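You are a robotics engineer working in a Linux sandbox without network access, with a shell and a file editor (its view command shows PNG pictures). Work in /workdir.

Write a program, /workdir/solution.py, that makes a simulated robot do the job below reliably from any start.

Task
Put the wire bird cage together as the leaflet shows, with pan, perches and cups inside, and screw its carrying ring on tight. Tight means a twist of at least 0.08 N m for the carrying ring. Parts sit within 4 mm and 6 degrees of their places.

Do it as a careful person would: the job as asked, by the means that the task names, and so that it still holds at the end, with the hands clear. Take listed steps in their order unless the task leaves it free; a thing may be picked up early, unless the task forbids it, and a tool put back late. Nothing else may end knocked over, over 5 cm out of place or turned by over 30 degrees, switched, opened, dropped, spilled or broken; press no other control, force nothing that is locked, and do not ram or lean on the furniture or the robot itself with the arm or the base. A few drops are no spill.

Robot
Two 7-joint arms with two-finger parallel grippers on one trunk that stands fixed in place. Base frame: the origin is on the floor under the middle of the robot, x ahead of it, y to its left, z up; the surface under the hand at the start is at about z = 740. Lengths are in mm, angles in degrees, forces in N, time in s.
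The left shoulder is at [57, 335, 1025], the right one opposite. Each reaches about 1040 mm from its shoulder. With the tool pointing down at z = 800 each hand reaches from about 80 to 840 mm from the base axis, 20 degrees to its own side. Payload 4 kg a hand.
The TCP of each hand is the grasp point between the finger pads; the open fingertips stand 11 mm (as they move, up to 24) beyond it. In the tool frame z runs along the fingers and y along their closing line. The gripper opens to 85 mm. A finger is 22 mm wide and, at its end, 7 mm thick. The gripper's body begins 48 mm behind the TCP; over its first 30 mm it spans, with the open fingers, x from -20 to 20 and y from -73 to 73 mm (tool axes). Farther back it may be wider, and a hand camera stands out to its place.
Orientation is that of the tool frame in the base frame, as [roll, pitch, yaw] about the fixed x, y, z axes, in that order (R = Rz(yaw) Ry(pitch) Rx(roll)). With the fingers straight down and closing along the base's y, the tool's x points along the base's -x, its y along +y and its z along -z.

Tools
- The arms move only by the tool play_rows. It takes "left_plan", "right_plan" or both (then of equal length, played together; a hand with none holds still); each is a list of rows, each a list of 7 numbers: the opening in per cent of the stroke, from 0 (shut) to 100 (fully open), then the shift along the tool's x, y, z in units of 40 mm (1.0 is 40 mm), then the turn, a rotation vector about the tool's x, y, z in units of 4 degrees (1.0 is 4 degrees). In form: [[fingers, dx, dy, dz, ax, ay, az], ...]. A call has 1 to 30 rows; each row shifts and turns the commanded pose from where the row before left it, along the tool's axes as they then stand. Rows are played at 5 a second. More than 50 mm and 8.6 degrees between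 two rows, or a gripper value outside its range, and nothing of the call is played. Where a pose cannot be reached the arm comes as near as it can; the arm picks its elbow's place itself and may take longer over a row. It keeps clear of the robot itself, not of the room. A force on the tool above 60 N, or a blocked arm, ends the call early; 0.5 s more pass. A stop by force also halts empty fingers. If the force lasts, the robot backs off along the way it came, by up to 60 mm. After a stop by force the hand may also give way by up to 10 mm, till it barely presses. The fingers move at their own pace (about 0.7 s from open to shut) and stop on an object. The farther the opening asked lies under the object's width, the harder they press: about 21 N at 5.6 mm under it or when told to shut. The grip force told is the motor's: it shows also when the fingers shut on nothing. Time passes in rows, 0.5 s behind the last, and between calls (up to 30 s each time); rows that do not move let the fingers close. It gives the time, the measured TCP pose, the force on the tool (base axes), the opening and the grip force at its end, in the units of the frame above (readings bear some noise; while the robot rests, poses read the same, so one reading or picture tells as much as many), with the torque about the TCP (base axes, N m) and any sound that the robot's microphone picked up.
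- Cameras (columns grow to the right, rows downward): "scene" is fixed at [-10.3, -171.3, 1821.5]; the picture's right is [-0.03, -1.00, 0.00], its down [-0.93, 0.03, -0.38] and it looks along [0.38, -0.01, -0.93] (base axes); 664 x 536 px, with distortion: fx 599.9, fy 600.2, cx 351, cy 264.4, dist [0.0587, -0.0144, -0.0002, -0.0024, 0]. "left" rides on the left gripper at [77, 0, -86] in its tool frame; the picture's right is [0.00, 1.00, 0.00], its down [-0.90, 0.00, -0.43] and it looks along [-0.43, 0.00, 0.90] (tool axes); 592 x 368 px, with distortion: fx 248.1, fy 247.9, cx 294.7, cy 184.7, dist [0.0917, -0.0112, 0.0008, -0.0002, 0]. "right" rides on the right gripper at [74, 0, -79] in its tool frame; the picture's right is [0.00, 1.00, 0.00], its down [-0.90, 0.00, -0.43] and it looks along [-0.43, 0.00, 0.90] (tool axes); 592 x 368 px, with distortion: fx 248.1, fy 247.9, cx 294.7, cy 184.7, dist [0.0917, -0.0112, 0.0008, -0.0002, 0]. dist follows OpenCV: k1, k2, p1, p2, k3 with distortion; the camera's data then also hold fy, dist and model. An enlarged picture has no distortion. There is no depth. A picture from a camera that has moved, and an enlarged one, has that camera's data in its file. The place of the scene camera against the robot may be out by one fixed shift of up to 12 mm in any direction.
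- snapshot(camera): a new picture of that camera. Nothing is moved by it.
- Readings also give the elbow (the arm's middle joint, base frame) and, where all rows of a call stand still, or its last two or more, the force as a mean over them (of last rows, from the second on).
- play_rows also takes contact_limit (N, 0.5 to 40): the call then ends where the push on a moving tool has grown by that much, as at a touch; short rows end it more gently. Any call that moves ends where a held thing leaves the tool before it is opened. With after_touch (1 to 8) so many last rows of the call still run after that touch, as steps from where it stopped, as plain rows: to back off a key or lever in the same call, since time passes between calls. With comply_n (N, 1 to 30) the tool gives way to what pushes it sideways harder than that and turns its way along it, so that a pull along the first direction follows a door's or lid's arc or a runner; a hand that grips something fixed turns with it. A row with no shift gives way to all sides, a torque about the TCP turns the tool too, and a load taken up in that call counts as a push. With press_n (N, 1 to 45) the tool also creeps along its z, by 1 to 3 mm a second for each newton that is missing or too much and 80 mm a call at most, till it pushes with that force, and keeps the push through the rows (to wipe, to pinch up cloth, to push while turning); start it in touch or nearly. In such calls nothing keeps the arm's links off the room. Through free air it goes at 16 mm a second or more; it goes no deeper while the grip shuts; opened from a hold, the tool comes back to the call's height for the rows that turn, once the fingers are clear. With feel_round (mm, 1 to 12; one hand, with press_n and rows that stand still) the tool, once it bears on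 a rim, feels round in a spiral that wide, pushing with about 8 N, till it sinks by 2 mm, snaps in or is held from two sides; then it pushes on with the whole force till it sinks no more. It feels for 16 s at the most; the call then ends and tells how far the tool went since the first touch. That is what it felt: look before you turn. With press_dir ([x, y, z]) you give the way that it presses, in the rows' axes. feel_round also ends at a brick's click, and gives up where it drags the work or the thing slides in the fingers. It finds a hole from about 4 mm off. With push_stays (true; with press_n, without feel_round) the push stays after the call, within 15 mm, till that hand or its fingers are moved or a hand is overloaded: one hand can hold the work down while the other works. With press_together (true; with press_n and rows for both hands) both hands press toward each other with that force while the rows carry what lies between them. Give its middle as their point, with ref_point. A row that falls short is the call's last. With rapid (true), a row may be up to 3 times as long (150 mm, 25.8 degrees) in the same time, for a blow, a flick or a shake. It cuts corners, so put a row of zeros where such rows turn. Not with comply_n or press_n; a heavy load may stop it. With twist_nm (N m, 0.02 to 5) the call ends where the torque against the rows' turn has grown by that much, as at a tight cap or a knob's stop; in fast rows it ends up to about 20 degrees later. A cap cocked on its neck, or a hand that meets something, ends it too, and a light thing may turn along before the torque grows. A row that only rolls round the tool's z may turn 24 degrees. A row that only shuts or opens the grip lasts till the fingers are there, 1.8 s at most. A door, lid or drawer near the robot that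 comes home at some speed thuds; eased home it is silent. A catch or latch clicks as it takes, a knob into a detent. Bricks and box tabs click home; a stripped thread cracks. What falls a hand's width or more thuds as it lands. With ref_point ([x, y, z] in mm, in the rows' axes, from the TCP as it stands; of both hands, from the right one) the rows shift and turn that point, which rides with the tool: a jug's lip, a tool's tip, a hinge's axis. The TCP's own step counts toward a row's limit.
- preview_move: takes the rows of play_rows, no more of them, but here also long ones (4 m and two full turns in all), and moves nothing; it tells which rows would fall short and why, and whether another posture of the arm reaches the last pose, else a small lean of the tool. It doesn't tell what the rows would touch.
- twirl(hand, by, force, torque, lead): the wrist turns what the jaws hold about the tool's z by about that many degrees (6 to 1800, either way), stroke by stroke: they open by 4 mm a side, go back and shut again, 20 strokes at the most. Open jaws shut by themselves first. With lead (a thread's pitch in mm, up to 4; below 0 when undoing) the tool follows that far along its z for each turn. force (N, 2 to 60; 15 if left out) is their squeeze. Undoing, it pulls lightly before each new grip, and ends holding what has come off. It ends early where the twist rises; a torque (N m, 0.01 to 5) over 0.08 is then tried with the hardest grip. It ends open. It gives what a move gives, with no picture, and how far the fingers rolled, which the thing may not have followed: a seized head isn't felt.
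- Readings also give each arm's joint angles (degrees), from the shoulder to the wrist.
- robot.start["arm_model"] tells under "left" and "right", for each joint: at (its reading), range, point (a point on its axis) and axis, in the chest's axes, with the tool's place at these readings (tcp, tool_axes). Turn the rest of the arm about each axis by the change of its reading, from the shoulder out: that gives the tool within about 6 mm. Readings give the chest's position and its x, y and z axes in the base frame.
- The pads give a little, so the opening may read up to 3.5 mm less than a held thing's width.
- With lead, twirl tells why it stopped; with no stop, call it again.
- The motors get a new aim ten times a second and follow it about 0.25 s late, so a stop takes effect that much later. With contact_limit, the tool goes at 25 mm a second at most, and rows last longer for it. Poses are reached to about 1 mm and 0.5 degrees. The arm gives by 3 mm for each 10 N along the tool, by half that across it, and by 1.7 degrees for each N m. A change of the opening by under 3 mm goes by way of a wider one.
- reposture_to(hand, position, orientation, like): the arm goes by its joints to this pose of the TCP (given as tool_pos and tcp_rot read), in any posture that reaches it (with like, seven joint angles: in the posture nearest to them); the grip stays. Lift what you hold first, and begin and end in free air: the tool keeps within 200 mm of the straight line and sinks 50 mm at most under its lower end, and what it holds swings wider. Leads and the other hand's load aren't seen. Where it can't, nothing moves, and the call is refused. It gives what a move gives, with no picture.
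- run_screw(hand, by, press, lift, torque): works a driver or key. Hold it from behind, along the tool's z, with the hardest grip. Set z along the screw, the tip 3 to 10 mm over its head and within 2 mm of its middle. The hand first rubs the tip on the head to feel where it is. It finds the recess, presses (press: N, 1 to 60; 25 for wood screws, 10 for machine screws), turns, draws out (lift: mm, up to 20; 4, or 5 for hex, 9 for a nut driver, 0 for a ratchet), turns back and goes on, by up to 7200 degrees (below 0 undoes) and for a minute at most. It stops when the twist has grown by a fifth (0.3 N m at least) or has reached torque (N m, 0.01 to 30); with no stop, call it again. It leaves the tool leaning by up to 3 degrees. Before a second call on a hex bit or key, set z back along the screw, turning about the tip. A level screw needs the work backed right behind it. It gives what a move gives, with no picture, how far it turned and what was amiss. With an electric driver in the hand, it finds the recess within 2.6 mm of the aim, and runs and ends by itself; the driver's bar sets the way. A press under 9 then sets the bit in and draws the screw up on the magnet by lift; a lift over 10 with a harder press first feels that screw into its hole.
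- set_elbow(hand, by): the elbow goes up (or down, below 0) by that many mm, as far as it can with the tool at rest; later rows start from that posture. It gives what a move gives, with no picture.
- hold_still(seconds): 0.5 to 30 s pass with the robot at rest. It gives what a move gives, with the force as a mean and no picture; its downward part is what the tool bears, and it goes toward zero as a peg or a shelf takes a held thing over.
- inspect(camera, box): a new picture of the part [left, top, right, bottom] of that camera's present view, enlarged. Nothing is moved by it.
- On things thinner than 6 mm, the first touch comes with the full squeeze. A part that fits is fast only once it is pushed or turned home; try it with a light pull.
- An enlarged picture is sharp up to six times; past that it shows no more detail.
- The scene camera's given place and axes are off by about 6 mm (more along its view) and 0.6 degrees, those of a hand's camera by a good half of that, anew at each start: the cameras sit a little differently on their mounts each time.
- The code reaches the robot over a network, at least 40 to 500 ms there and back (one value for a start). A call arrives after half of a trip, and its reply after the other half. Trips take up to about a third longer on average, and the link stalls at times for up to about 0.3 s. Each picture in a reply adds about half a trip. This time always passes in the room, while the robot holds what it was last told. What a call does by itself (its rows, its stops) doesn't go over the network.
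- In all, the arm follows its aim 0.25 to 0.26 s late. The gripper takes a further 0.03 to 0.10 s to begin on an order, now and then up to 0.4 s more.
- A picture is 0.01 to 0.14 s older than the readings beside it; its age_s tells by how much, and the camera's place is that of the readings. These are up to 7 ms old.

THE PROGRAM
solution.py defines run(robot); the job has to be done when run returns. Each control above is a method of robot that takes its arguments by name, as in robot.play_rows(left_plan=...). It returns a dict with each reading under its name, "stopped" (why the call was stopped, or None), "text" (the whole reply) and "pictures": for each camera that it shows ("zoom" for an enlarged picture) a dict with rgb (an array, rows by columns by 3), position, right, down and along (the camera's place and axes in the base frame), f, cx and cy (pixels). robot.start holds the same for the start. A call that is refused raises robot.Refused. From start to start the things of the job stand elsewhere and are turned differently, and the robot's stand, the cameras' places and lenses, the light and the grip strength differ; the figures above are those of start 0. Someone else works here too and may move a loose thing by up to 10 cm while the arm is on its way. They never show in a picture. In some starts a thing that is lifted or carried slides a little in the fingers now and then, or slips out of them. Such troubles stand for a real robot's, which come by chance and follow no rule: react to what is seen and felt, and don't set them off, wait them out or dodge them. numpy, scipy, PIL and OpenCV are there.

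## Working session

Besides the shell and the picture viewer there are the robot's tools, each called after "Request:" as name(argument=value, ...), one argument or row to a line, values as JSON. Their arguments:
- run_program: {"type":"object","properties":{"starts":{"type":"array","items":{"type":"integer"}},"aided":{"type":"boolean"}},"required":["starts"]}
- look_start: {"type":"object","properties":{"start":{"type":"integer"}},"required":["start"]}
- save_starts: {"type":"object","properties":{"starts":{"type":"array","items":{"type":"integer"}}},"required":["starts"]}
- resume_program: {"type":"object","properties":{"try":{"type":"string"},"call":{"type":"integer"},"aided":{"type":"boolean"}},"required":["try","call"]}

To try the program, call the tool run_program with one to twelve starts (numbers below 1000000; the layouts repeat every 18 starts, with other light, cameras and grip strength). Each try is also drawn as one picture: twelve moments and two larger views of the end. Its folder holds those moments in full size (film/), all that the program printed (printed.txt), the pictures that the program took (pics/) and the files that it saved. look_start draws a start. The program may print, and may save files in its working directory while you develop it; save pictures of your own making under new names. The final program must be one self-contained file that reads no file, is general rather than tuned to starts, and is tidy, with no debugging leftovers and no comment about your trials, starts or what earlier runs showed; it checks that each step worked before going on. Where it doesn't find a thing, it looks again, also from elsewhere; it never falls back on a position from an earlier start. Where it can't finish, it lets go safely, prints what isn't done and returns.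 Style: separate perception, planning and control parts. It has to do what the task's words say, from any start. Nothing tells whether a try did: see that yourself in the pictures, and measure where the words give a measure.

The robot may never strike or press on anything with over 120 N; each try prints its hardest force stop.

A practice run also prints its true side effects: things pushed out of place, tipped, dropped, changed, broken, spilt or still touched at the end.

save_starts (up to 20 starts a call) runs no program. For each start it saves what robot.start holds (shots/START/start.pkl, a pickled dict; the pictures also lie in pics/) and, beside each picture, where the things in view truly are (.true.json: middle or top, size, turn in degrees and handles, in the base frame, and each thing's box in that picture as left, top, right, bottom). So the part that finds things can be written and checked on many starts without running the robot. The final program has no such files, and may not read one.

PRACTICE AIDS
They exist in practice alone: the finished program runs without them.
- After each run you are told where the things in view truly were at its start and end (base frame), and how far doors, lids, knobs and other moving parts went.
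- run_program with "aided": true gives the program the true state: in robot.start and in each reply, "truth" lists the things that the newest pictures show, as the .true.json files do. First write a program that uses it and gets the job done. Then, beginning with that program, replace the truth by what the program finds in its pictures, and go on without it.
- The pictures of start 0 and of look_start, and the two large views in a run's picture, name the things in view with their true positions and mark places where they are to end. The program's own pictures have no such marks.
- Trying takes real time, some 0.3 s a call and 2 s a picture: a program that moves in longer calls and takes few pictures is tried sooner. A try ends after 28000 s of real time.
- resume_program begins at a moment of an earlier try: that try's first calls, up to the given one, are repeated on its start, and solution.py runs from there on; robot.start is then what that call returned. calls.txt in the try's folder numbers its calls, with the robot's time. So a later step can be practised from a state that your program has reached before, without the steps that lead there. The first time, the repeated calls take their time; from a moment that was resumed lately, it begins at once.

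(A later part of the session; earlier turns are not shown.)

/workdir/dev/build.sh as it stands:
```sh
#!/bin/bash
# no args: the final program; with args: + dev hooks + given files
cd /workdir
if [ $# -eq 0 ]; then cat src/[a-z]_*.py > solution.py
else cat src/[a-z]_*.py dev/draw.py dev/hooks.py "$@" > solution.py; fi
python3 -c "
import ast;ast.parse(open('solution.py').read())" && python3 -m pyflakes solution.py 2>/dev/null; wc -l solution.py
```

```bash
cd /workdir && dev/build.sh && cmp solution.py dev/solution_046.py && echo restored && cat src/g_cell.py
```

```text
2316 solution.py
restored
# ----------------------------------------------------------------------------
# Control: both arms among the things on the table
# ----------------------------------------------------------------------------

KIT = [("leaflet", LEAFLET), ("base", BASE), ("rack", RACK), ("door wall", DOOR_WALL), ("ringed wall", RINGED_WALL),
       *[("long wall", LONG_WALL)] * 2, *[("perch", PERCH)] * 2, ("roof", ROOF), ("pan", PAN), *[("cup", CUP)] * 2,
       ("carrying ring", RING)]
SURE_FIT, GOOD_FIT, FAIR_FIT = 0.8, 0.6, 0.5     # the least of them will do where there is little leeway


class Cell:
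    """The arms and what is known of the things around them."""

    def __init__(self, robot):
        self.arms = left, right = Arm(robot, "left"), Arm(robot, "right")
        left.other, right.other = right, left
        self.table = 740.0
        self.things = [Thing(name, shape) for name, shape in KIT]
        self.base, self.rack = self.one(BASE), self.one(RACK)

    def all(self, *shapes):
        return [thing for thing in self.things if thing.shape in shapes]

    def one(self, shape):
        return self.all(shape)[0]

    def obstacles(self, but=None):
        return [(thing.pose, thing.shape) for thing in self.things if thing is not but and thing.pose is not None]

    def set_base(self, pose):
        self.base.pose = pose
        for thing in self.things:
            if thing.seat is not None:
                thing.pose = pose @ thing.seat

    def mover(self, arm, more=(), but=None, opening=None):
        return Mover(arm.reach, arm.skin(opening), self.obstacles(but) + list(more), self.table)

    def attempt(self, arm, goals, opening=None):
        """Takes a hand to the first of the goals to which there is a free way. Returns whether there was one."""
        mover = self.mover(arm, arm.other.obstacles(), opening=opening)
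        for goal in (goal for goal in goals if arm.room_from_other(goal, opening) > 5):
            for turns in mover.turns(arm.pose, goal, arm.elbow - arm.reach.shoulder, arm.joints[6]):
                legs = mover.way(arm.pose, goal, turns)
                if legs is not None and arm.can_follow(arm.path(legs)):
                    arm.follow(arm.path(legs), opening)
                    return True
        return False

    def travel(self, arm, *goals, opening=None):
        """Takes a hand to one of the goals. Where need be, the other hand makes room or the arm is unwound first."""
        idle = [] if arm.other.load else [arm.other]
        if idle and arm.room_from_other(goals[0], opening) < MARGIN:
            self.park(idle.pop())
        if arm.wound and not arm.load:
            self.park(arm)
        hindrances = [*idle, arm]
        while not self.attempt(arm, goals, opening):
            if not hindrances:
                raise NoWay(f"there is no free way for the {arm.side} hand")
            self.park(hindrances.pop(0))

    def park(self, arm):
        """Moves a hand up and out to its own side, and leaves its arm in the plain posture."""
        side, height = np.sign(arm.reach.shoulder[1]), self.table + 400
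        spots = [level(ahead, side * out, height, 180) @ DOWN for ahead, out in ((480, 500), (420, 600), (520, 400))]
        parked = max(apart(arm.pose, spots[0])) < 10 or self.attempt(arm, spots)
        raised = parked or self.attempt(arm, [shift(z=max(height - 50 - arm.pose[2, 3], 0)) @ arm.pose])
        if not raised and arm.pose[2, 3] < height - 110:
            raise NoWay(f"the {arm.side} hand cannot make room")
        if arm.wound or not parked:
            arm.unwind(spots[0])

    def back_off(self, arm):
        """Lifts a hand straight out of whatever it is in or near."""
        mover = self.mover(arm, () if arm.load else arm.other.obstacles(), arm.load)
        least = LIFT if arm.pose[2, 3] < self.table + 200 else 0
        heights = [height for height in range(least, 200, 20) if arm.reach.excess(shift(z=height) @ arm.pose).max() < 1]
        height = max(heights, key=lambda height: min(mover.room(shift(z=height) @ arm.pose), MARGIN), default=least)
        if height:
            arm.aim = arm.pose
            arm.slide(Z * height)

    def face(self, arm, target, distances, elevations, liking, other_at=(), spots=()):
        """Takes a hand to where its camera sees `target` and the `spots`.

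        `liking` prices the direction from the target to the camera; `other_at` are poses that the other
        hand has to stay free to take.
        """
        options = []
        for distance, elevation, bearing in itertools.product(distances, elevations, range(0, 360, 12)):
            pose = gaze(arm.mount, target, bearing, elevation, distance)
            cost = (arm.reach.effort(pose) + liking(-(pose @ arm.mount)[:3, 2])
                    + 0.0005 * apart(arm.pose, pose)[0] + 0.003 * abs(arm.reach.roll(pose) - arm.joints[6])
                    + 0.02 * abs(elevation - elevations[0]) + 0.003 * abs(distance - distances[0]))
            if np.isfinite(cost):
                options.append((cost, pose))
        mover = self.mover(arm, [solid for pose in other_at for solid in arm.other.obstacles(pose)], opening=FULL_GAP)
        screens, points = arm.other.obstacles()[:3] if other_at else [], np.array([target, *spots])

        def serves(pose):
            eye = (pose @ arm.mount)[:3, 3]
            hidden = (shape.hides(carry(inverse(at), points), carry(inverse(at), eye)).any() for at, shape in screens)
            return mover.room(pose) > 35 and not any(hidden)

        poses = []
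        for _, pose in sorted(options, key=lambda option: option[0]):
            if len(poses) < 5 and all(np.linalg.norm((pose - other)[:3, 3]) > 100 for other in poses) and serves(pose):
                poses.append(pose)
        if not poses:
            raise NoWay(f"the {arm.side} hand has no place to look from")
        self.travel(arm, *poses, opening=FULL_GAP)

    def refine(self, arm, thing):
        """Takes a close look at a thing, which the other hand may be holding, and corrects its pose."""
        view = arm.look(carry(thing.pose, thing.shape.corners), 14)
        if thing is arm.other.load:
            stance = inverse(arm.other.held) @ thing.pose
            self.find_load(arm.other, [view], leeway((3, 3, 3, 2, 2, 2)))
            thing.pose = arm.other.held @ stance
            return
        play, others = roughly(thing.shape, thing.pose), self.obstacles(thing)
        fit = count_bars([view], thing.shape, locate([view], thing.shape, thing.pose, play, others), play, others)
        if fit.quality < GOOD_FIT:
            raise Lost(thing)
        thing.pose = fit.pose

    def sees_base(self, views, more=()):
        """Corrects the base's pose if the views show it near where it was. Returns whether they do."""
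        for spread, enough in (((1.5, 1, 0.2, 0.6), FAIR_FIT), ((5, 1.5, 0.3, 2.5), GOOD_FIT)):
            fit = locate(views, BASE, self.base.pose, resting(self.base.pose, *spread),
                         [*self.obstacles(self.base), *more])
            if fit.quality >= enough:
                self.set_base(fit.pose)
                return True
        return False

    def find_base(self, views, more=()):
        if not self.sees_base(views, more):
            raise Lost(self.base)

    def find_load(self, arm, views, play):
        """Corrects how a part lies in the hand from views that show it. It may have slid between the pads."""
        shape, others = arm.load.shape, self.obstacles(arm.load)
        fit = locate(views, shape, arm.held, play, others)
        if fit.quality < SURE_FIT:
            points = sum(map(len, fit.traces))
            grips = (shift(z=15 + out) @ turn(Y, angle) @ shift(z=-15) @ arm.grip
                     for out in (0, 6) for angle in (0, -12, 12))
            slid = max((locate(views, shape, arm.pose @ grip, leeway((3, 0.7, 3, 1, 5, 1), inverse(grip)), others)
                        for grip in grips), key=lambda other: other.merit(0.9 * points))
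            fit = slid if slid.merit(0.9 * points) > fit.quality + 0.08 else fit
        fit = count_bars(views, shape, fit, play, others)
        if fit.quality < GOOD_FIT:
            raise Trouble(f"the {arm.load.name} in the {arm.side} hand cannot be made out")
        arm.grip = inverse(arm.pose) @ fit.pose


# ----------------------------------------------------------------------------
# Control: looking for things
# ----------------------------------------------------------------------------

TABLE_AREA, BACKGROUND = ((200, -800), (850, 500)), ((620, -500), (1000, 400))
STATIONS = [("left", 420, 280, 0), ("left", 570, 240, 33), ("right", 420, -140, 0), ("right", 550, -140, 33),
            ("right", 550, -560, 33), ("right", 420, -560, 0)]


class Scout:
    """Finds things with the cameras on the hands."""

    def __init__(self, cell):
        self.cell, self.surveyed = cell, False

    def heights(self):
        """Things rest on the table, on a board or on the base."""
        return self.cell.table - 3, self.cell.table + FLOOR_Z

    def known(self, thing):
        """What else is in the pictures; the cage's parts go with the base."""
        return [(other.pose, other.shape) for other in self.cell.things if other is not thing and other.pose is not None
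                and not (thing is self.cell.base and other.seat is not None)]

    def sweep(self):
        """Views of the whole table from above."""
        views = []
        for side, ahead, across, pitch in STATIONS:
            arm = next(arm for arm in self.cell.arms if arm.side == side)
            if arm.load is None:
                station = shift(ahead, across, self.cell.table + 350) @ turn(Y, -pitch) @ turn(Z, 180) @ DOWN
                self.cell.travel(arm, station, opening=FULL_GAP)
                views.append(arm.look())
        return views

    def study(self, groups, distance, facing=None):
        """For each group of points, close views from two sides, both askew to the direction `facing` if it is given."""
        middle, views = np.vstack(groups).mean(0), [[] for _ in groups]
        arms = sorted((arm for arm in self.cell.arms if arm.load is None),
                      key=lambda arm: np.linalg.norm(middle - arm.reach.shoulder))

        def liking(outward):
            askew = 0 if facing is None else (abs(wrapped(heading(outward) - facing, 180)) / 40 - 1) ** 2
            return askew + sum(max(32 - angle_between(outward, view.eye - middle), 0) / 8 for view in views[0])

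        for arm in np.repeat(arms, 2):
            if len(views[0]) < 2:
                with contextlib.suppress(NoWay):
                    self.cell.face(arm, middle, (distance, distance + 60, distance + 140), (58, 50, 66), liking)
                    for seen, points in zip(views, groups):
                        seen.append(arm.look(points, 25))
        if not views[0]:
            raise NoWay("no hand has a place to look from")
        return views

    def accept(self, thing, fit):
        if fit.quality >= GOOD_FIT:
            thing.pose = fit.pose
            if thing is self.cell.base:
                turned = thing.last is not None and fit.pose[:3, 0] @ thing.last[:3, 0] < 0
                self.cell.set_base(fit.pose @ turn(Z, 180 * turned))
        return thing.pose is not None

    def examine(self, thing, guess):
        """Looks closely whether a thing is near a guess."""
        shape, known = thing.shape, self.known(thing)
        facing = heading(guess[:3, 1]) if shape.fittings and lean(guess) < 45 else None
        views = self.study([carry(guess, shape.corners)], 240 + shape.radius, facing)[0]
        middle = carry(guess, shape.middle)[:2]
        guesses = spot(views, shape, (middle - 25, middle + 25), self.heights(), known, 4)
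        return self.accept(thing, recognise(views, shape, [guess, *guesses], known))

    def search(self, thing, views, area, tries):
        """Examines the likeliest places in the views, one after the other."""
        ruled_out = []
        for _ in range(tries):
            guess = spot(views, thing.shape, area, self.heights(), self.known(thing) + ruled_out)[0]
            if self.examine(thing, guess):
                return True
            ruled_out.append((guess, thing.shape))
        return False

    def find(self, thing):
        """Looks for a thing where it last was, then round about and then all over the table."""
        for arm in self.cell.arms:
            if arm.load:
                self.cell.park(arm)
        if thing.last is not None:
            middle = np.array([*carry(thing.last, thing.shape.middle)[:2], self.cell.table])
            around = middle + 170 * np.array([X, Y, -X, -Y])
            views = self.study([around], 400)[0]
            fit = recognise(views, thing.shape, [thing.last], self.known(thing))
            if fit.quality >= GOOD_FIT and self.examine(thing, fit.pose):
                return
            if self.search(thing, views, (around.min(0)[:2], around.max(0)[:2]), 2):
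                return
        if not self.search(thing, self.sweep(), TABLE_AREA, 4):
            raise Trouble(f"the {thing.name} cannot be found")

    def take_stock(self):
        """Looks which of the walls and perches are in their places in the rack."""
        cell = self.cell
        for part, place in zip(cell.all(DOOR_WALL, RINGED_WALL, LONG_WALL, PERCH), RACK_PLACES):
            part.pose = cell.rack.pose @ place
        for neighbours in (cell.all(DOOR_WALL, RINGED_WALL, PERCH), cell.all(LONG_WALL)):
            groups = [carry(part.pose, part.shape.corners) for part in neighbours]
            for part, views in zip(neighbours, self.study(groups, 400, heading(cell.rack.pose[:3, 1]))):
                part.leave()
                self.accept(part, recognise(views, part.shape, [part.last], self.known(part)))

    def survey(self):
        """Finds the things on the table, the large ones first. What is missed here is looked for when it is needed."""
        cell, views = self.cell, self.sweep()
        for thing in cell.things:
            thing.pose = None
        for thing in cell.all(LEAFLET, BASE, RACK, ROOF, PAN):
            known, area = self.known(thing), BACKGROUND if thing.shape is LEAFLET else TABLE_AREA
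            guess = spot(views, thing.shape, area, self.heights(), known)[0]
            fit = recognise(views, thing.shape, [guess], known)
            if thing.shape is LEAFLET:
                thing.pose = guess
            elif not self.accept(thing, fit) and not self.search(thing, views, area, 2):
                self.find(thing)
            if thing is cell.base:
                cell.table = thing.pose[2, 3]
            if thing is cell.rack:
                self.take_stock()
        for thing in cell.things:
            if thing.pose is None and thing.shape is not PERCH:
                self.search(thing, views, TABLE_AREA, 3)
            thing.first = thing.pose
        self.surveyed = True
```

```bash
cd /workdir && cat src/f_control.py; sed -n 1,30p src/a_geometry.py
```

```text
# ----------------------------------------------------------------------------
# Control: moving an arm, and looking through its camera
# ----------------------------------------------------------------------------

STIFF = 30.0    # rows that would give way only at this force run straighter than plain ones
PLAIN_POSTURE = [-20, 20, 0, 75, 0, 85, 0]


class Trouble(Exception):
    """A step did not go as planned."""


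class NoWay(Trouble):
    """A hand cannot get to where it is wanted."""


class Lost(Trouble):
    """A thing is not where it was thought to be."""

    def __init__(self, thing, how="is not where it was"):
        super().__init__(f"the {thing.name} {how}")
        thing.leave()


@dataclass(eq=False)
class Thing:
    """`pose` is None while the thing is carried or lost; `seat` is its frame in the base's once it is fitted.

    `first` and `last` are the earliest and the latest pose known.
    """
    name: str
    shape: Shape
    pose: np.ndarray = None
    seat: np.ndarray = None
    first: np.ndarray = None
    last: np.ndarray = None

    def leave(self):
        """Keeps the pose only as the last one known."""
        if self.pose is not None:
            self.last, self.pose = self.pose, None


def camera_frame(picture):
    return frame(np.c_[picture["right"], picture["down"], picture["along"]], picture["position"])


class Arm:
    """One arm with its gripper and camera. `load` is the held thing and `grip` its pose in the tool frame."""

    def __init__(self, robot, side):
        start = robot.start
        self.robot, self.side, self.other = robot, side, None
        self.reach = Reach(start["arm_model"][side], frame(np.array(start["chest axes"]).T, start["chest position"]))
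        self.read(start)
        self.lens = start["pictures"][side]
        stated = inverse(self.pose) @ camera_frame(self.lens)
        self.mount = frame(Rotation.from_matrix(stated[:3, :3]).as_matrix(), stated[:3, 3])
        self.aim, self.opening, self.clear_opening = self.pose, FULL_GAP, 0.0
        self.load, self.grip, self.load_width = None, SAME, 0.0

    @property
    def held(self):
        """The pose of the load."""
        return self.pose @ self.grip

    def read(self, reply):
        def reading(name):
            return np.array(reply[f"{self.side}_{name}"], float)
        axes = Rotation.from_euler("xyz", reading("tcp_rot"), degrees=True).as_matrix()
        self.pose, self.elbow = frame(axes, reading("tool_pos")), reading("elbow")
        self.force, self.moment, self.gap = reading("wrist_force"), reading("moment"), float(reading("finger_gap"))
        self.joints = reading("joint angles")

    def call(self, control, **arguments):
        try:
            reply = getattr(self.robot, control)(**arguments)
        except self.robot.Refused as refusal:
            raise Trouble(f"{control} was refused: {refusal}") from refusal
        for arm in (self, self.other):
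            if f"{arm.side}_tool_pos" in reply:
                arm.read(reply)
        return reply

    def rows(self, poses):
        steps = (to_twist(inverse(a) @ b) / [40, 40, 40, 4, 4, 4] for a, b in zip([self.aim, *poses], poses))
        return [[100 * self.opening / FULL_GAP, *map(float, step)] for step in steps]

    def play(self, poses, opening=None, **options):
        """Moves through poses, one a row. Returns why the arm stopped early, or None."""
        self.opening = self.opening if opening is None else float(np.clip(opening, 0, FULL_GAP))
        rows, stopped = self.rows(poses), None
        while rows and not stopped:
            stopped = self.call("play_rows", **{f"{self.side}_plan": rows[:30]}, **options)["stopped"]
            rows = rows[30:]
        distance, angle = apart(self.pose, poses[-1])
        self.aim = self.pose if stopped or distance > 4 or angle > 1.5 else poses[-1]
        for arm in (self, self.other):
            arm.mind_load(stopped or "")
        return stopped

    def mind_load(self, stopped):
        if self.load and (self.gap < 0.4 * self.load_width or f"{self.side} hand): the held thing left" in stopped):
            part, self.load = self.load, None
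            part.pose = self.held
            raise Lost(part, "has slipped out of the fingers")

    def grasp(self, part, width):
        """Shuts the fingers on a part of that width."""
        self.fingers(0)
        if abs(self.gap - width) > np.clip(0.15 * width, 1.5, 3.6):
            raise Lost(part, "is not between the fingers")
        self.load, self.grip, self.load_width = part, inverse(self.pose) @ part.pose, self.gap
        part.leave()

    def release(self, opening):
        self.load = None
        self.fingers(opening)

    def path(self, legs):
        """Poses a row apart along legs of (end pose, whole turns)."""
        poses = [self.aim]
        for end, turns in legs:
            if turns or max(apart(poses[-1], end)) > 0.05:
                poses += stride(poses[-1], end, turns)
        return poses[1:] or poses

    def can_follow(self, path):
        """Whether the joints allow a path from the arm's present posture."""
        rows = self.rows(path[::-1][::1 + len(path) // 30][::-1])
        return "short" not in self.call("preview_move", **{f"{self.side}_plan": rows})["text"]

    def follow(self, path, opening=None):
        """Moves along a path through free air, and raises the elbow where it has sunk on the way."""
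        stopped = self.play(path, opening)
        distance, angle = apart(self.pose, path[-1])
        if stopped or distance > 12 or angle > 5:
            raise Trouble(f"the {self.side} hand ended {distance:.0f} mm and {angle:.0f} degrees short: {stopped}")
        sag = self.reach.joints(self.pose)[0][2] - self.elbow[2]
        if sag > 32:
            self.call("set_elbow", hand=self.side, by=float(sag - 14))

    @property
    def wound(self):
        """Whether the shoulder or the wrist has flipped over, which leaves its joints little range."""
        return abs(self.joints[2]) > 100 or self.joints[5] < 0

    def unwind(self, pose):
        """Goes by the joints to a pose in the arm's plain posture."""
        angles = Rotation.from_matrix(pose[:3, :3]).as_euler("xyz", degrees=True)
        self.call("reposture_to", hand=self.side, position=pose[:3, 3].tolist(), orientation=angles.tolist(),
                  like=PLAIN_POSTURE)
        self.aim = self.pose
        self.mind_load("")

    def nudge(self, goal, points, tolerance):
        """Brings points of the tool frame over their places at `goal`, as near as the arm's finest steps allow."""
        unhindered = np.linalg.norm(self.force)
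        for attempt in range(8):
            errors = carry(goal, points) - carry(self.pose, points)
            turned = apart(self.pose, goal)[1] > 0.8 or abs(errors - errors.mean(0))[:, :2].max() > 0.45
            aside = np.linalg.norm(errors[:, :2], axis=1).max()
            if not turned and aside < tolerance + 0.05 * attempt and abs(errors[:, 2].mean()) < 1:
                break
            self.aim = self.pose
            self.play(stride(self.pose, goal if turned else shift(*errors.mean(0)) @ self.pose), comply_n=STIFF)
            if np.linalg.norm(self.force) > unhindered + 6:
                raise Trouble(f"the {self.side} hand has met something")

    def slide(self, way, opening=None):
        """Moves straight by `way` at a moderate pace."""
        stopped = self.play(stride(self.aim, shift(*way) @ self.aim, step=25), opening, comply_n=STIFF)
        if stopped:
            raise Trouble(f"the {self.side} hand was stopped: {stopped}")

    def feel(self, way, force):
        """Moves straight by `way` until the push has grown by `force`. Returns whether it touched."""
        shares = np.linspace(0, 1, 2 + int(np.linalg.norm(way) / 6))[1:]
        poses = between(self.aim, shift(*way) @ self.aim, shares)
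        return self.play(poses, comply_n=STIFF, contact_limit=force) is not None

    def press(self, force, poses, **options):
        """Pushes straight down with `force` while going through poses."""
        downward = [float(part) for part in -self.pose[2, :3]]
        stopped = self.play(poses, press_n=force, press_dir=downward, **options)
        self.aim = self.pose
        return stopped

    def fingers(self, opening):
        self.play([self.aim], opening)

    def weigh(self):
        """The downward pull on the tool."""
        self.call("hold_still", seconds=4)
        return -self.force[2]

    def window(self, points, margin):
        """The box of the camera's picture that holds the points, enlarged six times at most."""
        local = carry(inverse(self.pose @ self.mount), points)
        flat = np.clip(local[:, :2] / np.maximum(local[:, 2:], 20), -1.5, 1.5)
        squared, (k1, k2) = (flat ** 2).sum(1, keepdims=True), self.lens["dist"][:2]
        pixels = flat * (1 + k1 * squared + k2 * squared ** 2) * self.lens["f"] + (self.lens["cx"], self.lens["cy"])
        border = margin * self.lens["f"] / max(local[:, 2].mean(), 20)
        size = np.array(self.lens["rgb"].shape[1::-1])
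        low, high = np.clip(pixels.min(0) - border, 0, size), np.clip(pixels.max(0) + border, 0, size)
        half = size / 2 * np.clip(((high - low) / size).max(), 1 / 6, 1)
        middle = np.clip((low + high) / 2, half, size - half)
        return [int(round(edge)) for edge in (*(middle - half), *(middle + half))]

    def look(self, points=None, margin=10):
        """An enlarged view of the points, or the camera's whole view."""
        window = [0, 0, *self.lens["rgb"].shape[1::-1]] if points is None else self.window(points, margin)
        picture = self.call("inspect", camera=self.side, box=window)["pictures"]["zoom"]
        hands = [(arm.pose, hand_shape(round(arm.gap))) for arm in (self, self.other)]
        return View(picture, self.pose @ self.mount, hands)

    def calibrate(self):
        """Finds how the camera sits on the hand from its view of the open fingers."""
        view = self.look(carry(self.pose, PADS.corners), 5)
        view.screens = []
        play = leeway((2, 2, 2, 0.35, 0.35, 0.35), self.mount)
        for offset in sorted(itertools.product((0, -5, 5), (1, -3, 5), (2, -4, 7, 12)), key=np.linalg.norm):
            fit = locate([view], PADS, self.pose @ shift(*offset), play)
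            if fit.quality > 0.85:
                self.mount = inverse(fit.pose) @ view.pose
                return True
        return False

    def skin(self, opening=None):
        """The outer points of the hand and its load, in the tool frame."""
        hand = hand_shape(round(self.gap if opening is None else opening)).skin
        return hand if self.load is None else np.vstack([hand, carry(self.grip, self.load.shape.skin)])

    def obstacles(self, pose=None):
        """The hand and its links, and then its load, as the other arm has to avoid them."""
        pose = self.pose if pose is None else pose
        elbow, wrist = self.reach.joints(pose, self.elbow - self.reach.shoulder)
        held = [] if self.load is None else [(pose @ self.grip, self.load.shape)]
        return [(pose, hand_shape(round(self.gap))), limb(elbow, wrist), limb(self.reach.shoulder, elbow), *held]

    def room_from_other(self, pose, opening=None):
        return Mover(self.reach, self.skin(opening), self.other.obstacles(), -np.inf).room(pose)


import contextlib
import itertools
from collections import Counter
from dataclasses import dataclass, field
from functools import cached_property, lru_cache

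import cv2
import numpy as np
from scipy.sparse.csgraph import dijkstra
from scipy.spatial.transform import Rotation


# ----------------------------------------------------------------------------
# Rigid frames (4 x 4 matrices; mm and degrees)
# ----------------------------------------------------------------------------

X, Y, Z = np.eye(3)
SAME = np.eye(4)


def frame(axes=np.eye(3), origin=(0, 0, 0)):
    result = np.eye(4)
    result[:3, :3] = axes
    result[:3, 3] = origin
    return result


def shift(x=0.0, y=0.0, z=0.0):
    return frame(origin=(x, y, z))
```

```bash
cd /workdir && awk '{printf "%s:%s:%s  ", $1,$2,substr($4,1,4)} NR%12==0{print ""}' runs/046_start207/calls.txt; echo; ls runs/046_start207/pics/*.png | sed 's/.*\///;s/_zoom.png//' | tr '\n' ' '; cat dev/mont.py
```

```text
1:0.2:insp  2:0.8:insp  3:1.4:prev  4:7.3:play  5:7.7:insp  6:8.2:prev  7:10.5:play  8:11.0:insp  9:11.6:prev  10:17.5:play  11:17.9:insp  12:18.5:prev  
13:20.8:play  14:21.1:insp  15:21.7:prev  16:25.1:play  17:25.5:insp  18:26.0:prev  19:28.3:play  20:28.6:insp  21:37.0:prev  22:39.8:play  23:40.2:insp  24:40.8:insp  
25:41.3:insp  26:41.8:insp  27:42.5:prev  28:45.8:play  29:46.2:insp  30:46.8:insp  31:47.3:insp  32:47.8:insp  33:49.4:prev  34:53.7:play  35:55.5:set_  36:55.9:insp  
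37:56.4:insp  38:57.1:prev  39:64.0:play  40:66.0:play  41:66.5:insp  42:67.1:insp  43:75.2:prev  44:77.7:play  45:78.1:insp  46:78.8:prev  47:82.1:play  48:82.4:insp  
49:85.4:prev  50:87.5:play  51:87.8:insp  52:88.5:prev  53:91.7:play  54:92.1:insp  55:95.4:prev  56:98.1:play  57:98.5:insp  58:99.1:prev  59:102.4:play  60:102.7:insp  
61:104.3:prev  62:106.4:play  63:106.7:insp  64:108.7:play  65:110.3:play  66:112.2:play  67:112.7:prev  68:115.3:play  69:115.6:insp  70:116.3:prev  71:119.5:play  72:119.9:insp  
73:120.6:prev  74:122.1:play  75:122.7:insp  76:123.3:prev  77:126.6:play  78:127.0:insp  79:128.2:prev  80:130.9:play  81:131.2:insp  82:133.2:play  83:135.1:play  84:136.6:play  
85:138.5:play  86:139.2:prev  87:143.3:play  88:143.9:prev  89:146.7:play  90:147.0:insp  91:148.6:play  92:155.0:play  93:155.4:insp  94:155.9:insp  95:156.7:prev  96:159.4:play  
97:159.9:insp  98:160.5:insp  99:163.8:play  100:165.3:play  101:167.4:play  102:168.4:play  103:170.0:play  104:172.8:play  105:173.3:insp  106:174.0:insp  107:174.8:prev  108:180.4:play  
109:182.6:set_  110:183.0:insp  111:185.7:play  112:187.7:play  113:189.2:play  114:191.1:play  115:191.6:prev  116:195.4:play  117:196.3:prev  118:200.5:play  119:203.2:prev  120:210.1:play  
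121:212.2:play  122:212.7:insp  123:213.4:insp  124:214.9:play  125:215.3:insp  126:215.9:insp  127:218.2:prev  128:225.2:play  129:229.1:play  130:229.5:insp  131:230.1:insp  132:232.2:play  
133:233.3:play  134:235.0:play  135:237.3:play  136:238.9:play  137:241.0:play  138:242.1:play  139:243.4:play  140:245.3:play  141:245.6:insp  142:246.4:prev  143:250.9:play  144:251.3:prev  
145:256.6:play  146:256.9:insp  147:259.1:play  148:261.1:play  149:262.5:play  150:264.4:play  151:265.6:prev  152:272.6:play  153:274.1:play  154:274.6:prev  155:279.2:play  156:279.6:insp  
157:280.3:insp  158:281.9:play  159:282.3:insp  160:282.8:insp  161:283.6:prev  162:290.5:play  163:294.4:play  164:294.9:insp  165:295.4:insp  166:297.4:play  167:298.9:play  168:311.8:play  
169:312.2:insp  170:314.6:play  171:316.3:play  172:318.5:play  173:319.6:play  174:320.8:play  175:322.7:play  176:323.1:insp  177:324.4:prev  178:331.2:play  179:332.3:play  180:332.7:insp  
181:335.1:play  182:337.1:play  183:338.5:play  184:340.5:play  185:349.0:play  186:356.6:prev  187:358.5:play  188:364.2:repo  189:364.8:prev  190:369.4:play  191:369.9:prev  192:374.3:play  
193:374.6:insp  194:375.4:insp  195:376.9:play  196:377.3:insp  197:377.8:insp  198:378.5:prev  199:381.1:play  200:381.5:insp  201:382.1:insp  202:384.1:play  203:385.2:play  204:386.9:play  
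205:389.1:play  206:390.8:play  207:392.9:play  208:394.0:play  209:395.3:play  210:397.2:play  211:397.6:insp  212:398.4:prev  213:402.1:play  214:402.5:insp  215:404.9:play  216:406.9:play  
217:408.4:play  218:410.3:play  219:411.3:prev  220:416.2:play  221:416.9:prev  222:423.8:play  223:427.5:play  224:429.2:set_  225:429.6:insp  226:431.1:play  227:431.6:insp  228:432.1:insp  
229:432.9:prev  230:435.3:play  231:435.9:insp  232:436.4:insp  233:438.6:play  234:440.3:play  235:442.6:play  236:444.3:play  237:446.4:play  238:447.5:play  239:448.8:play  240:450.7:play  
241:451.0:insp  242:452.3:prev  243:459.2:play  244:460.0:prev  245:463.9:play  246:464.2:insp  247:466.1:play  248:468.1:play  249:469.9:play  250:471.4:play  251:473.3:play  252:474.2:prev  
253:478.1:play  254:478.5:insp  255:479.1:insp  256:480.8:play  257:481.9:play  258:485.5:play  259:487.6:play  260:488.7:play  261:490.4:play  262:493.1:play  263:493.5:insp  264:494.1:insp  
265:495.2:prev  266:498.5:play  267:499.0:insp  268:501.0:play  269:502.9:play  270:504.9:play  271:506.6:play  272:508.5:play  273:509.4:prev  274:513.7:play  275:514.1:insp  276:514.7:insp  
277:516.5:play  278:520.0:play  279:522.1:play  280:523.2:play  281:524.7:play  282:527.4:play  283:527.9:insp  284:528.4:insp  285:529.4:prev  286:533.1:play  287:533.5:insp  288:535.4:play  
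289:537.3:play  290:539.3:play  291:541.2:play  292:542.0:prev  293:547.1:play  294:547.5:insp  295:548.2:insp  296:549.8:play  297:553.3:play  298:555.4:play  299:556.5:play  300:557.8:play  
301:560.2:play  302:560.7:insp  303:561.2:insp  304:563.8:prev  305:570.7:play  306:573.8:play  307:574.2:insp  308:576.1:play  309:578.2:play  310:580.2:play  311:582.0:play  312:583.2:prev  
313:591.7:play  314:593.6:play  315:596.2:set_  316:596.6:insp  317:598.1:play  318:600.7:play  319:602.4:play  320:604.1:play  321:605.9:play  322:606.5:prev  323:611.3:play  324:611.7:insp  
325:613.6:play  326:614.7:play  327:616.8:play  328:618.8:play  329:620.8:play  330:621.4:prev  331:624.7:play  332:625.0:insp  333:625.6:insp  334:627.0:play  335:630.5:play  336:632.6:play  
337:633.7:play  338:635.0:play  339:637.4:play  340:637.8:insp  341:638.4:insp  342:639.6:prev  343:645.3:play  344:645.7:insp  345:647.9:play  346:648.3:prev  347:650.6:play  348:651.0:insp  
349:651.6:prev  350:654.7:play  351:655.2:insp  352:656.6:prev  353:658.6:play  354:659.0:insp  355:659.6:prev  356:662.9:play  357:663.3:insp  358:665.3:prev  359:669.0:play  360:669.4:insp  
361:671.4:play  362:673.5:play  363:675.0:play  364:676.9:play  365:677.8:prev  366:681.9:play  367:682.4:prev  368:689.1:play  369:689.5:insp  370:691.2:play  371:692.2:play  372:692.6:insp  
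373:693.1:insp  374:693.6:insp  375:694.2:insp  376:695.0:prev  377:702.0:play  378:705.7:play  379:706.0:insp  380:706.6:insp  381:707.1:insp  382:707.7:insp  383:710.9:play  384:712.4:play  
385:714.4:play  386:715.5:play  387:716.8:play  388:718.6:play  389:719.0:insp  390:720.2:prev  391:724.7:play  392:725.0:insp  393:727.0:play  394:729.1:play  395:730.7:play  396:732.7:play  
397:733.3:prev  398:738.2:play  399:738.8:prev  400:740.8:play  401:741.2:insp  402:742.0:insp  403:743.0:prev  404:749.9:play  405:753.9:play  406:754.3:insp  407:755.1:prev  408:761.8:play  
409:763.2:play  410:764.9:play  411:766.5:play  412:772.4:play  413:774.3:play  414:779.8:play  415:780.9:play  416:782.6:play  417:788.3:play  418:790.2:play  419:795.7:play  420:796.9:play  
421:798.5:play  422:804.5:play  423:806.4:play  424:811.9:play  425:813.0:play  426:814.7:play  427:820.5:play  428:822.4:play  429:827.9:play  430:829.0:play  431:830.6:play  432:836.3:play  
433:838.2:play  434:843.7:play  435:844.8:play  436:846.5:play  437:852.2:play  438:854.1:play  439:859.6:play  440:860.7:play  441:862.4:play  442:868.1:play  443:870.1:play  444:875.6:play  
445:876.7:play  446:878.4:play  447:884.2:play  448:886.1:play  449:891.7:play  450:892.7:play  451:894.5:play  452:900.2:play  453:902.1:play  454:907.6:play  455:908.7:play  456:910.4:play  
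457:916.1:play  458:918.1:play  459:923.5:play  460:924.6:play  461:926.3:play  462:932.1:play  463:934.0:play  464:939.5:play  465:940.6:play  466:942.3:play  467:948.4:play  468:950.2:play  
469:951.9:play  470:953.5:play  471:955.4:play  472:957.5:play  473:957.8:insp  474:958.5:prev  475:961.7:play  
000_left.png 000_right.png 000_scene.png 001 002 006 009 013 016 020 023 027 028 029 030 034 035 036 037 043 044 049 050 054 058 062 065 069 073 076 084 087 091 094 098 109 113 114 117 118 127 128 133 147 148 150 151 156 157 168 174 186 187 189 190 195 196 201 208 213 228 229 231 232 235 236 247 250 262 264 265 269 270 279 285 293 294 303 304 307 316 317 324 325 328 336 337 344 345 350 359 368 376 377 385 386 389 393 396 399 402 406 415 418 419 420 421 426 427 428 429 436 439 448 449 454 525 import sys,glob,numpy as np,cv2,os
# usage: mont.py out cols scale rot files...
out,cols,scale,rot=sys.argv[1],int(sys.argv[2]),float(sys.argv[3]),int(sys.argv[4])
ims=[]
for f in sys.argv[5:]:
    im=cv2.imread(f)
    if rot: im=im[::-1,::-1].copy()
    im=cv2.resize(im,None,fx=scale,fy=scale,interpolation=cv2.INTER_CUBIC if scale>1 else cv2.INTER_AREA)
    cv2.putText(im,os.path.basename(f)[:-4],(4,im.shape[0]-6),0,0.45,(0,255,255),1)
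    ims.append(im)
H=max(i.shape[0] for i in ims);W=max(i.shape[1] for i in ims)
ims=[cv2.copyMakeBorder(i,0,H-i.shape[0],0,W-i.shape[1],0) for i in ims]
while len(ims)%cols: ims.append(np.zeros_like(ims[0]))
cv2.imwrite(out,np.vstack([np.hstack(ims[i:i+cols]) for i in range(0,len(ims),cols)]))
```

```bash
cd /workdir && P=runs/046_start207/pics; python3 dev/mont.py /tmp/m.png 3 0.7 0 $P/069_zoom.png $P/073_zoom.png $P/076_zoom.png $P/084_zoom.png $P/087_zoom.png $P/098_zoom.png; ls $P/*.json | sed -n 28,36p
```

```text
runs/046_start207/pics/069_zoom.json
runs/046_start207/pics/073_zoom.json
runs/046_start207/pics/076_zoom.json
runs/046_start207/pics/084_zoom.json
runs/046_start207/pics/087_zoom.json
runs/046_start207/pics/091_zoom.json
runs/046_start207/pics/094_zoom.json
runs/046_start207/pics/098_zoom.json
runs/046_start207/pics/109_zoom.json
```

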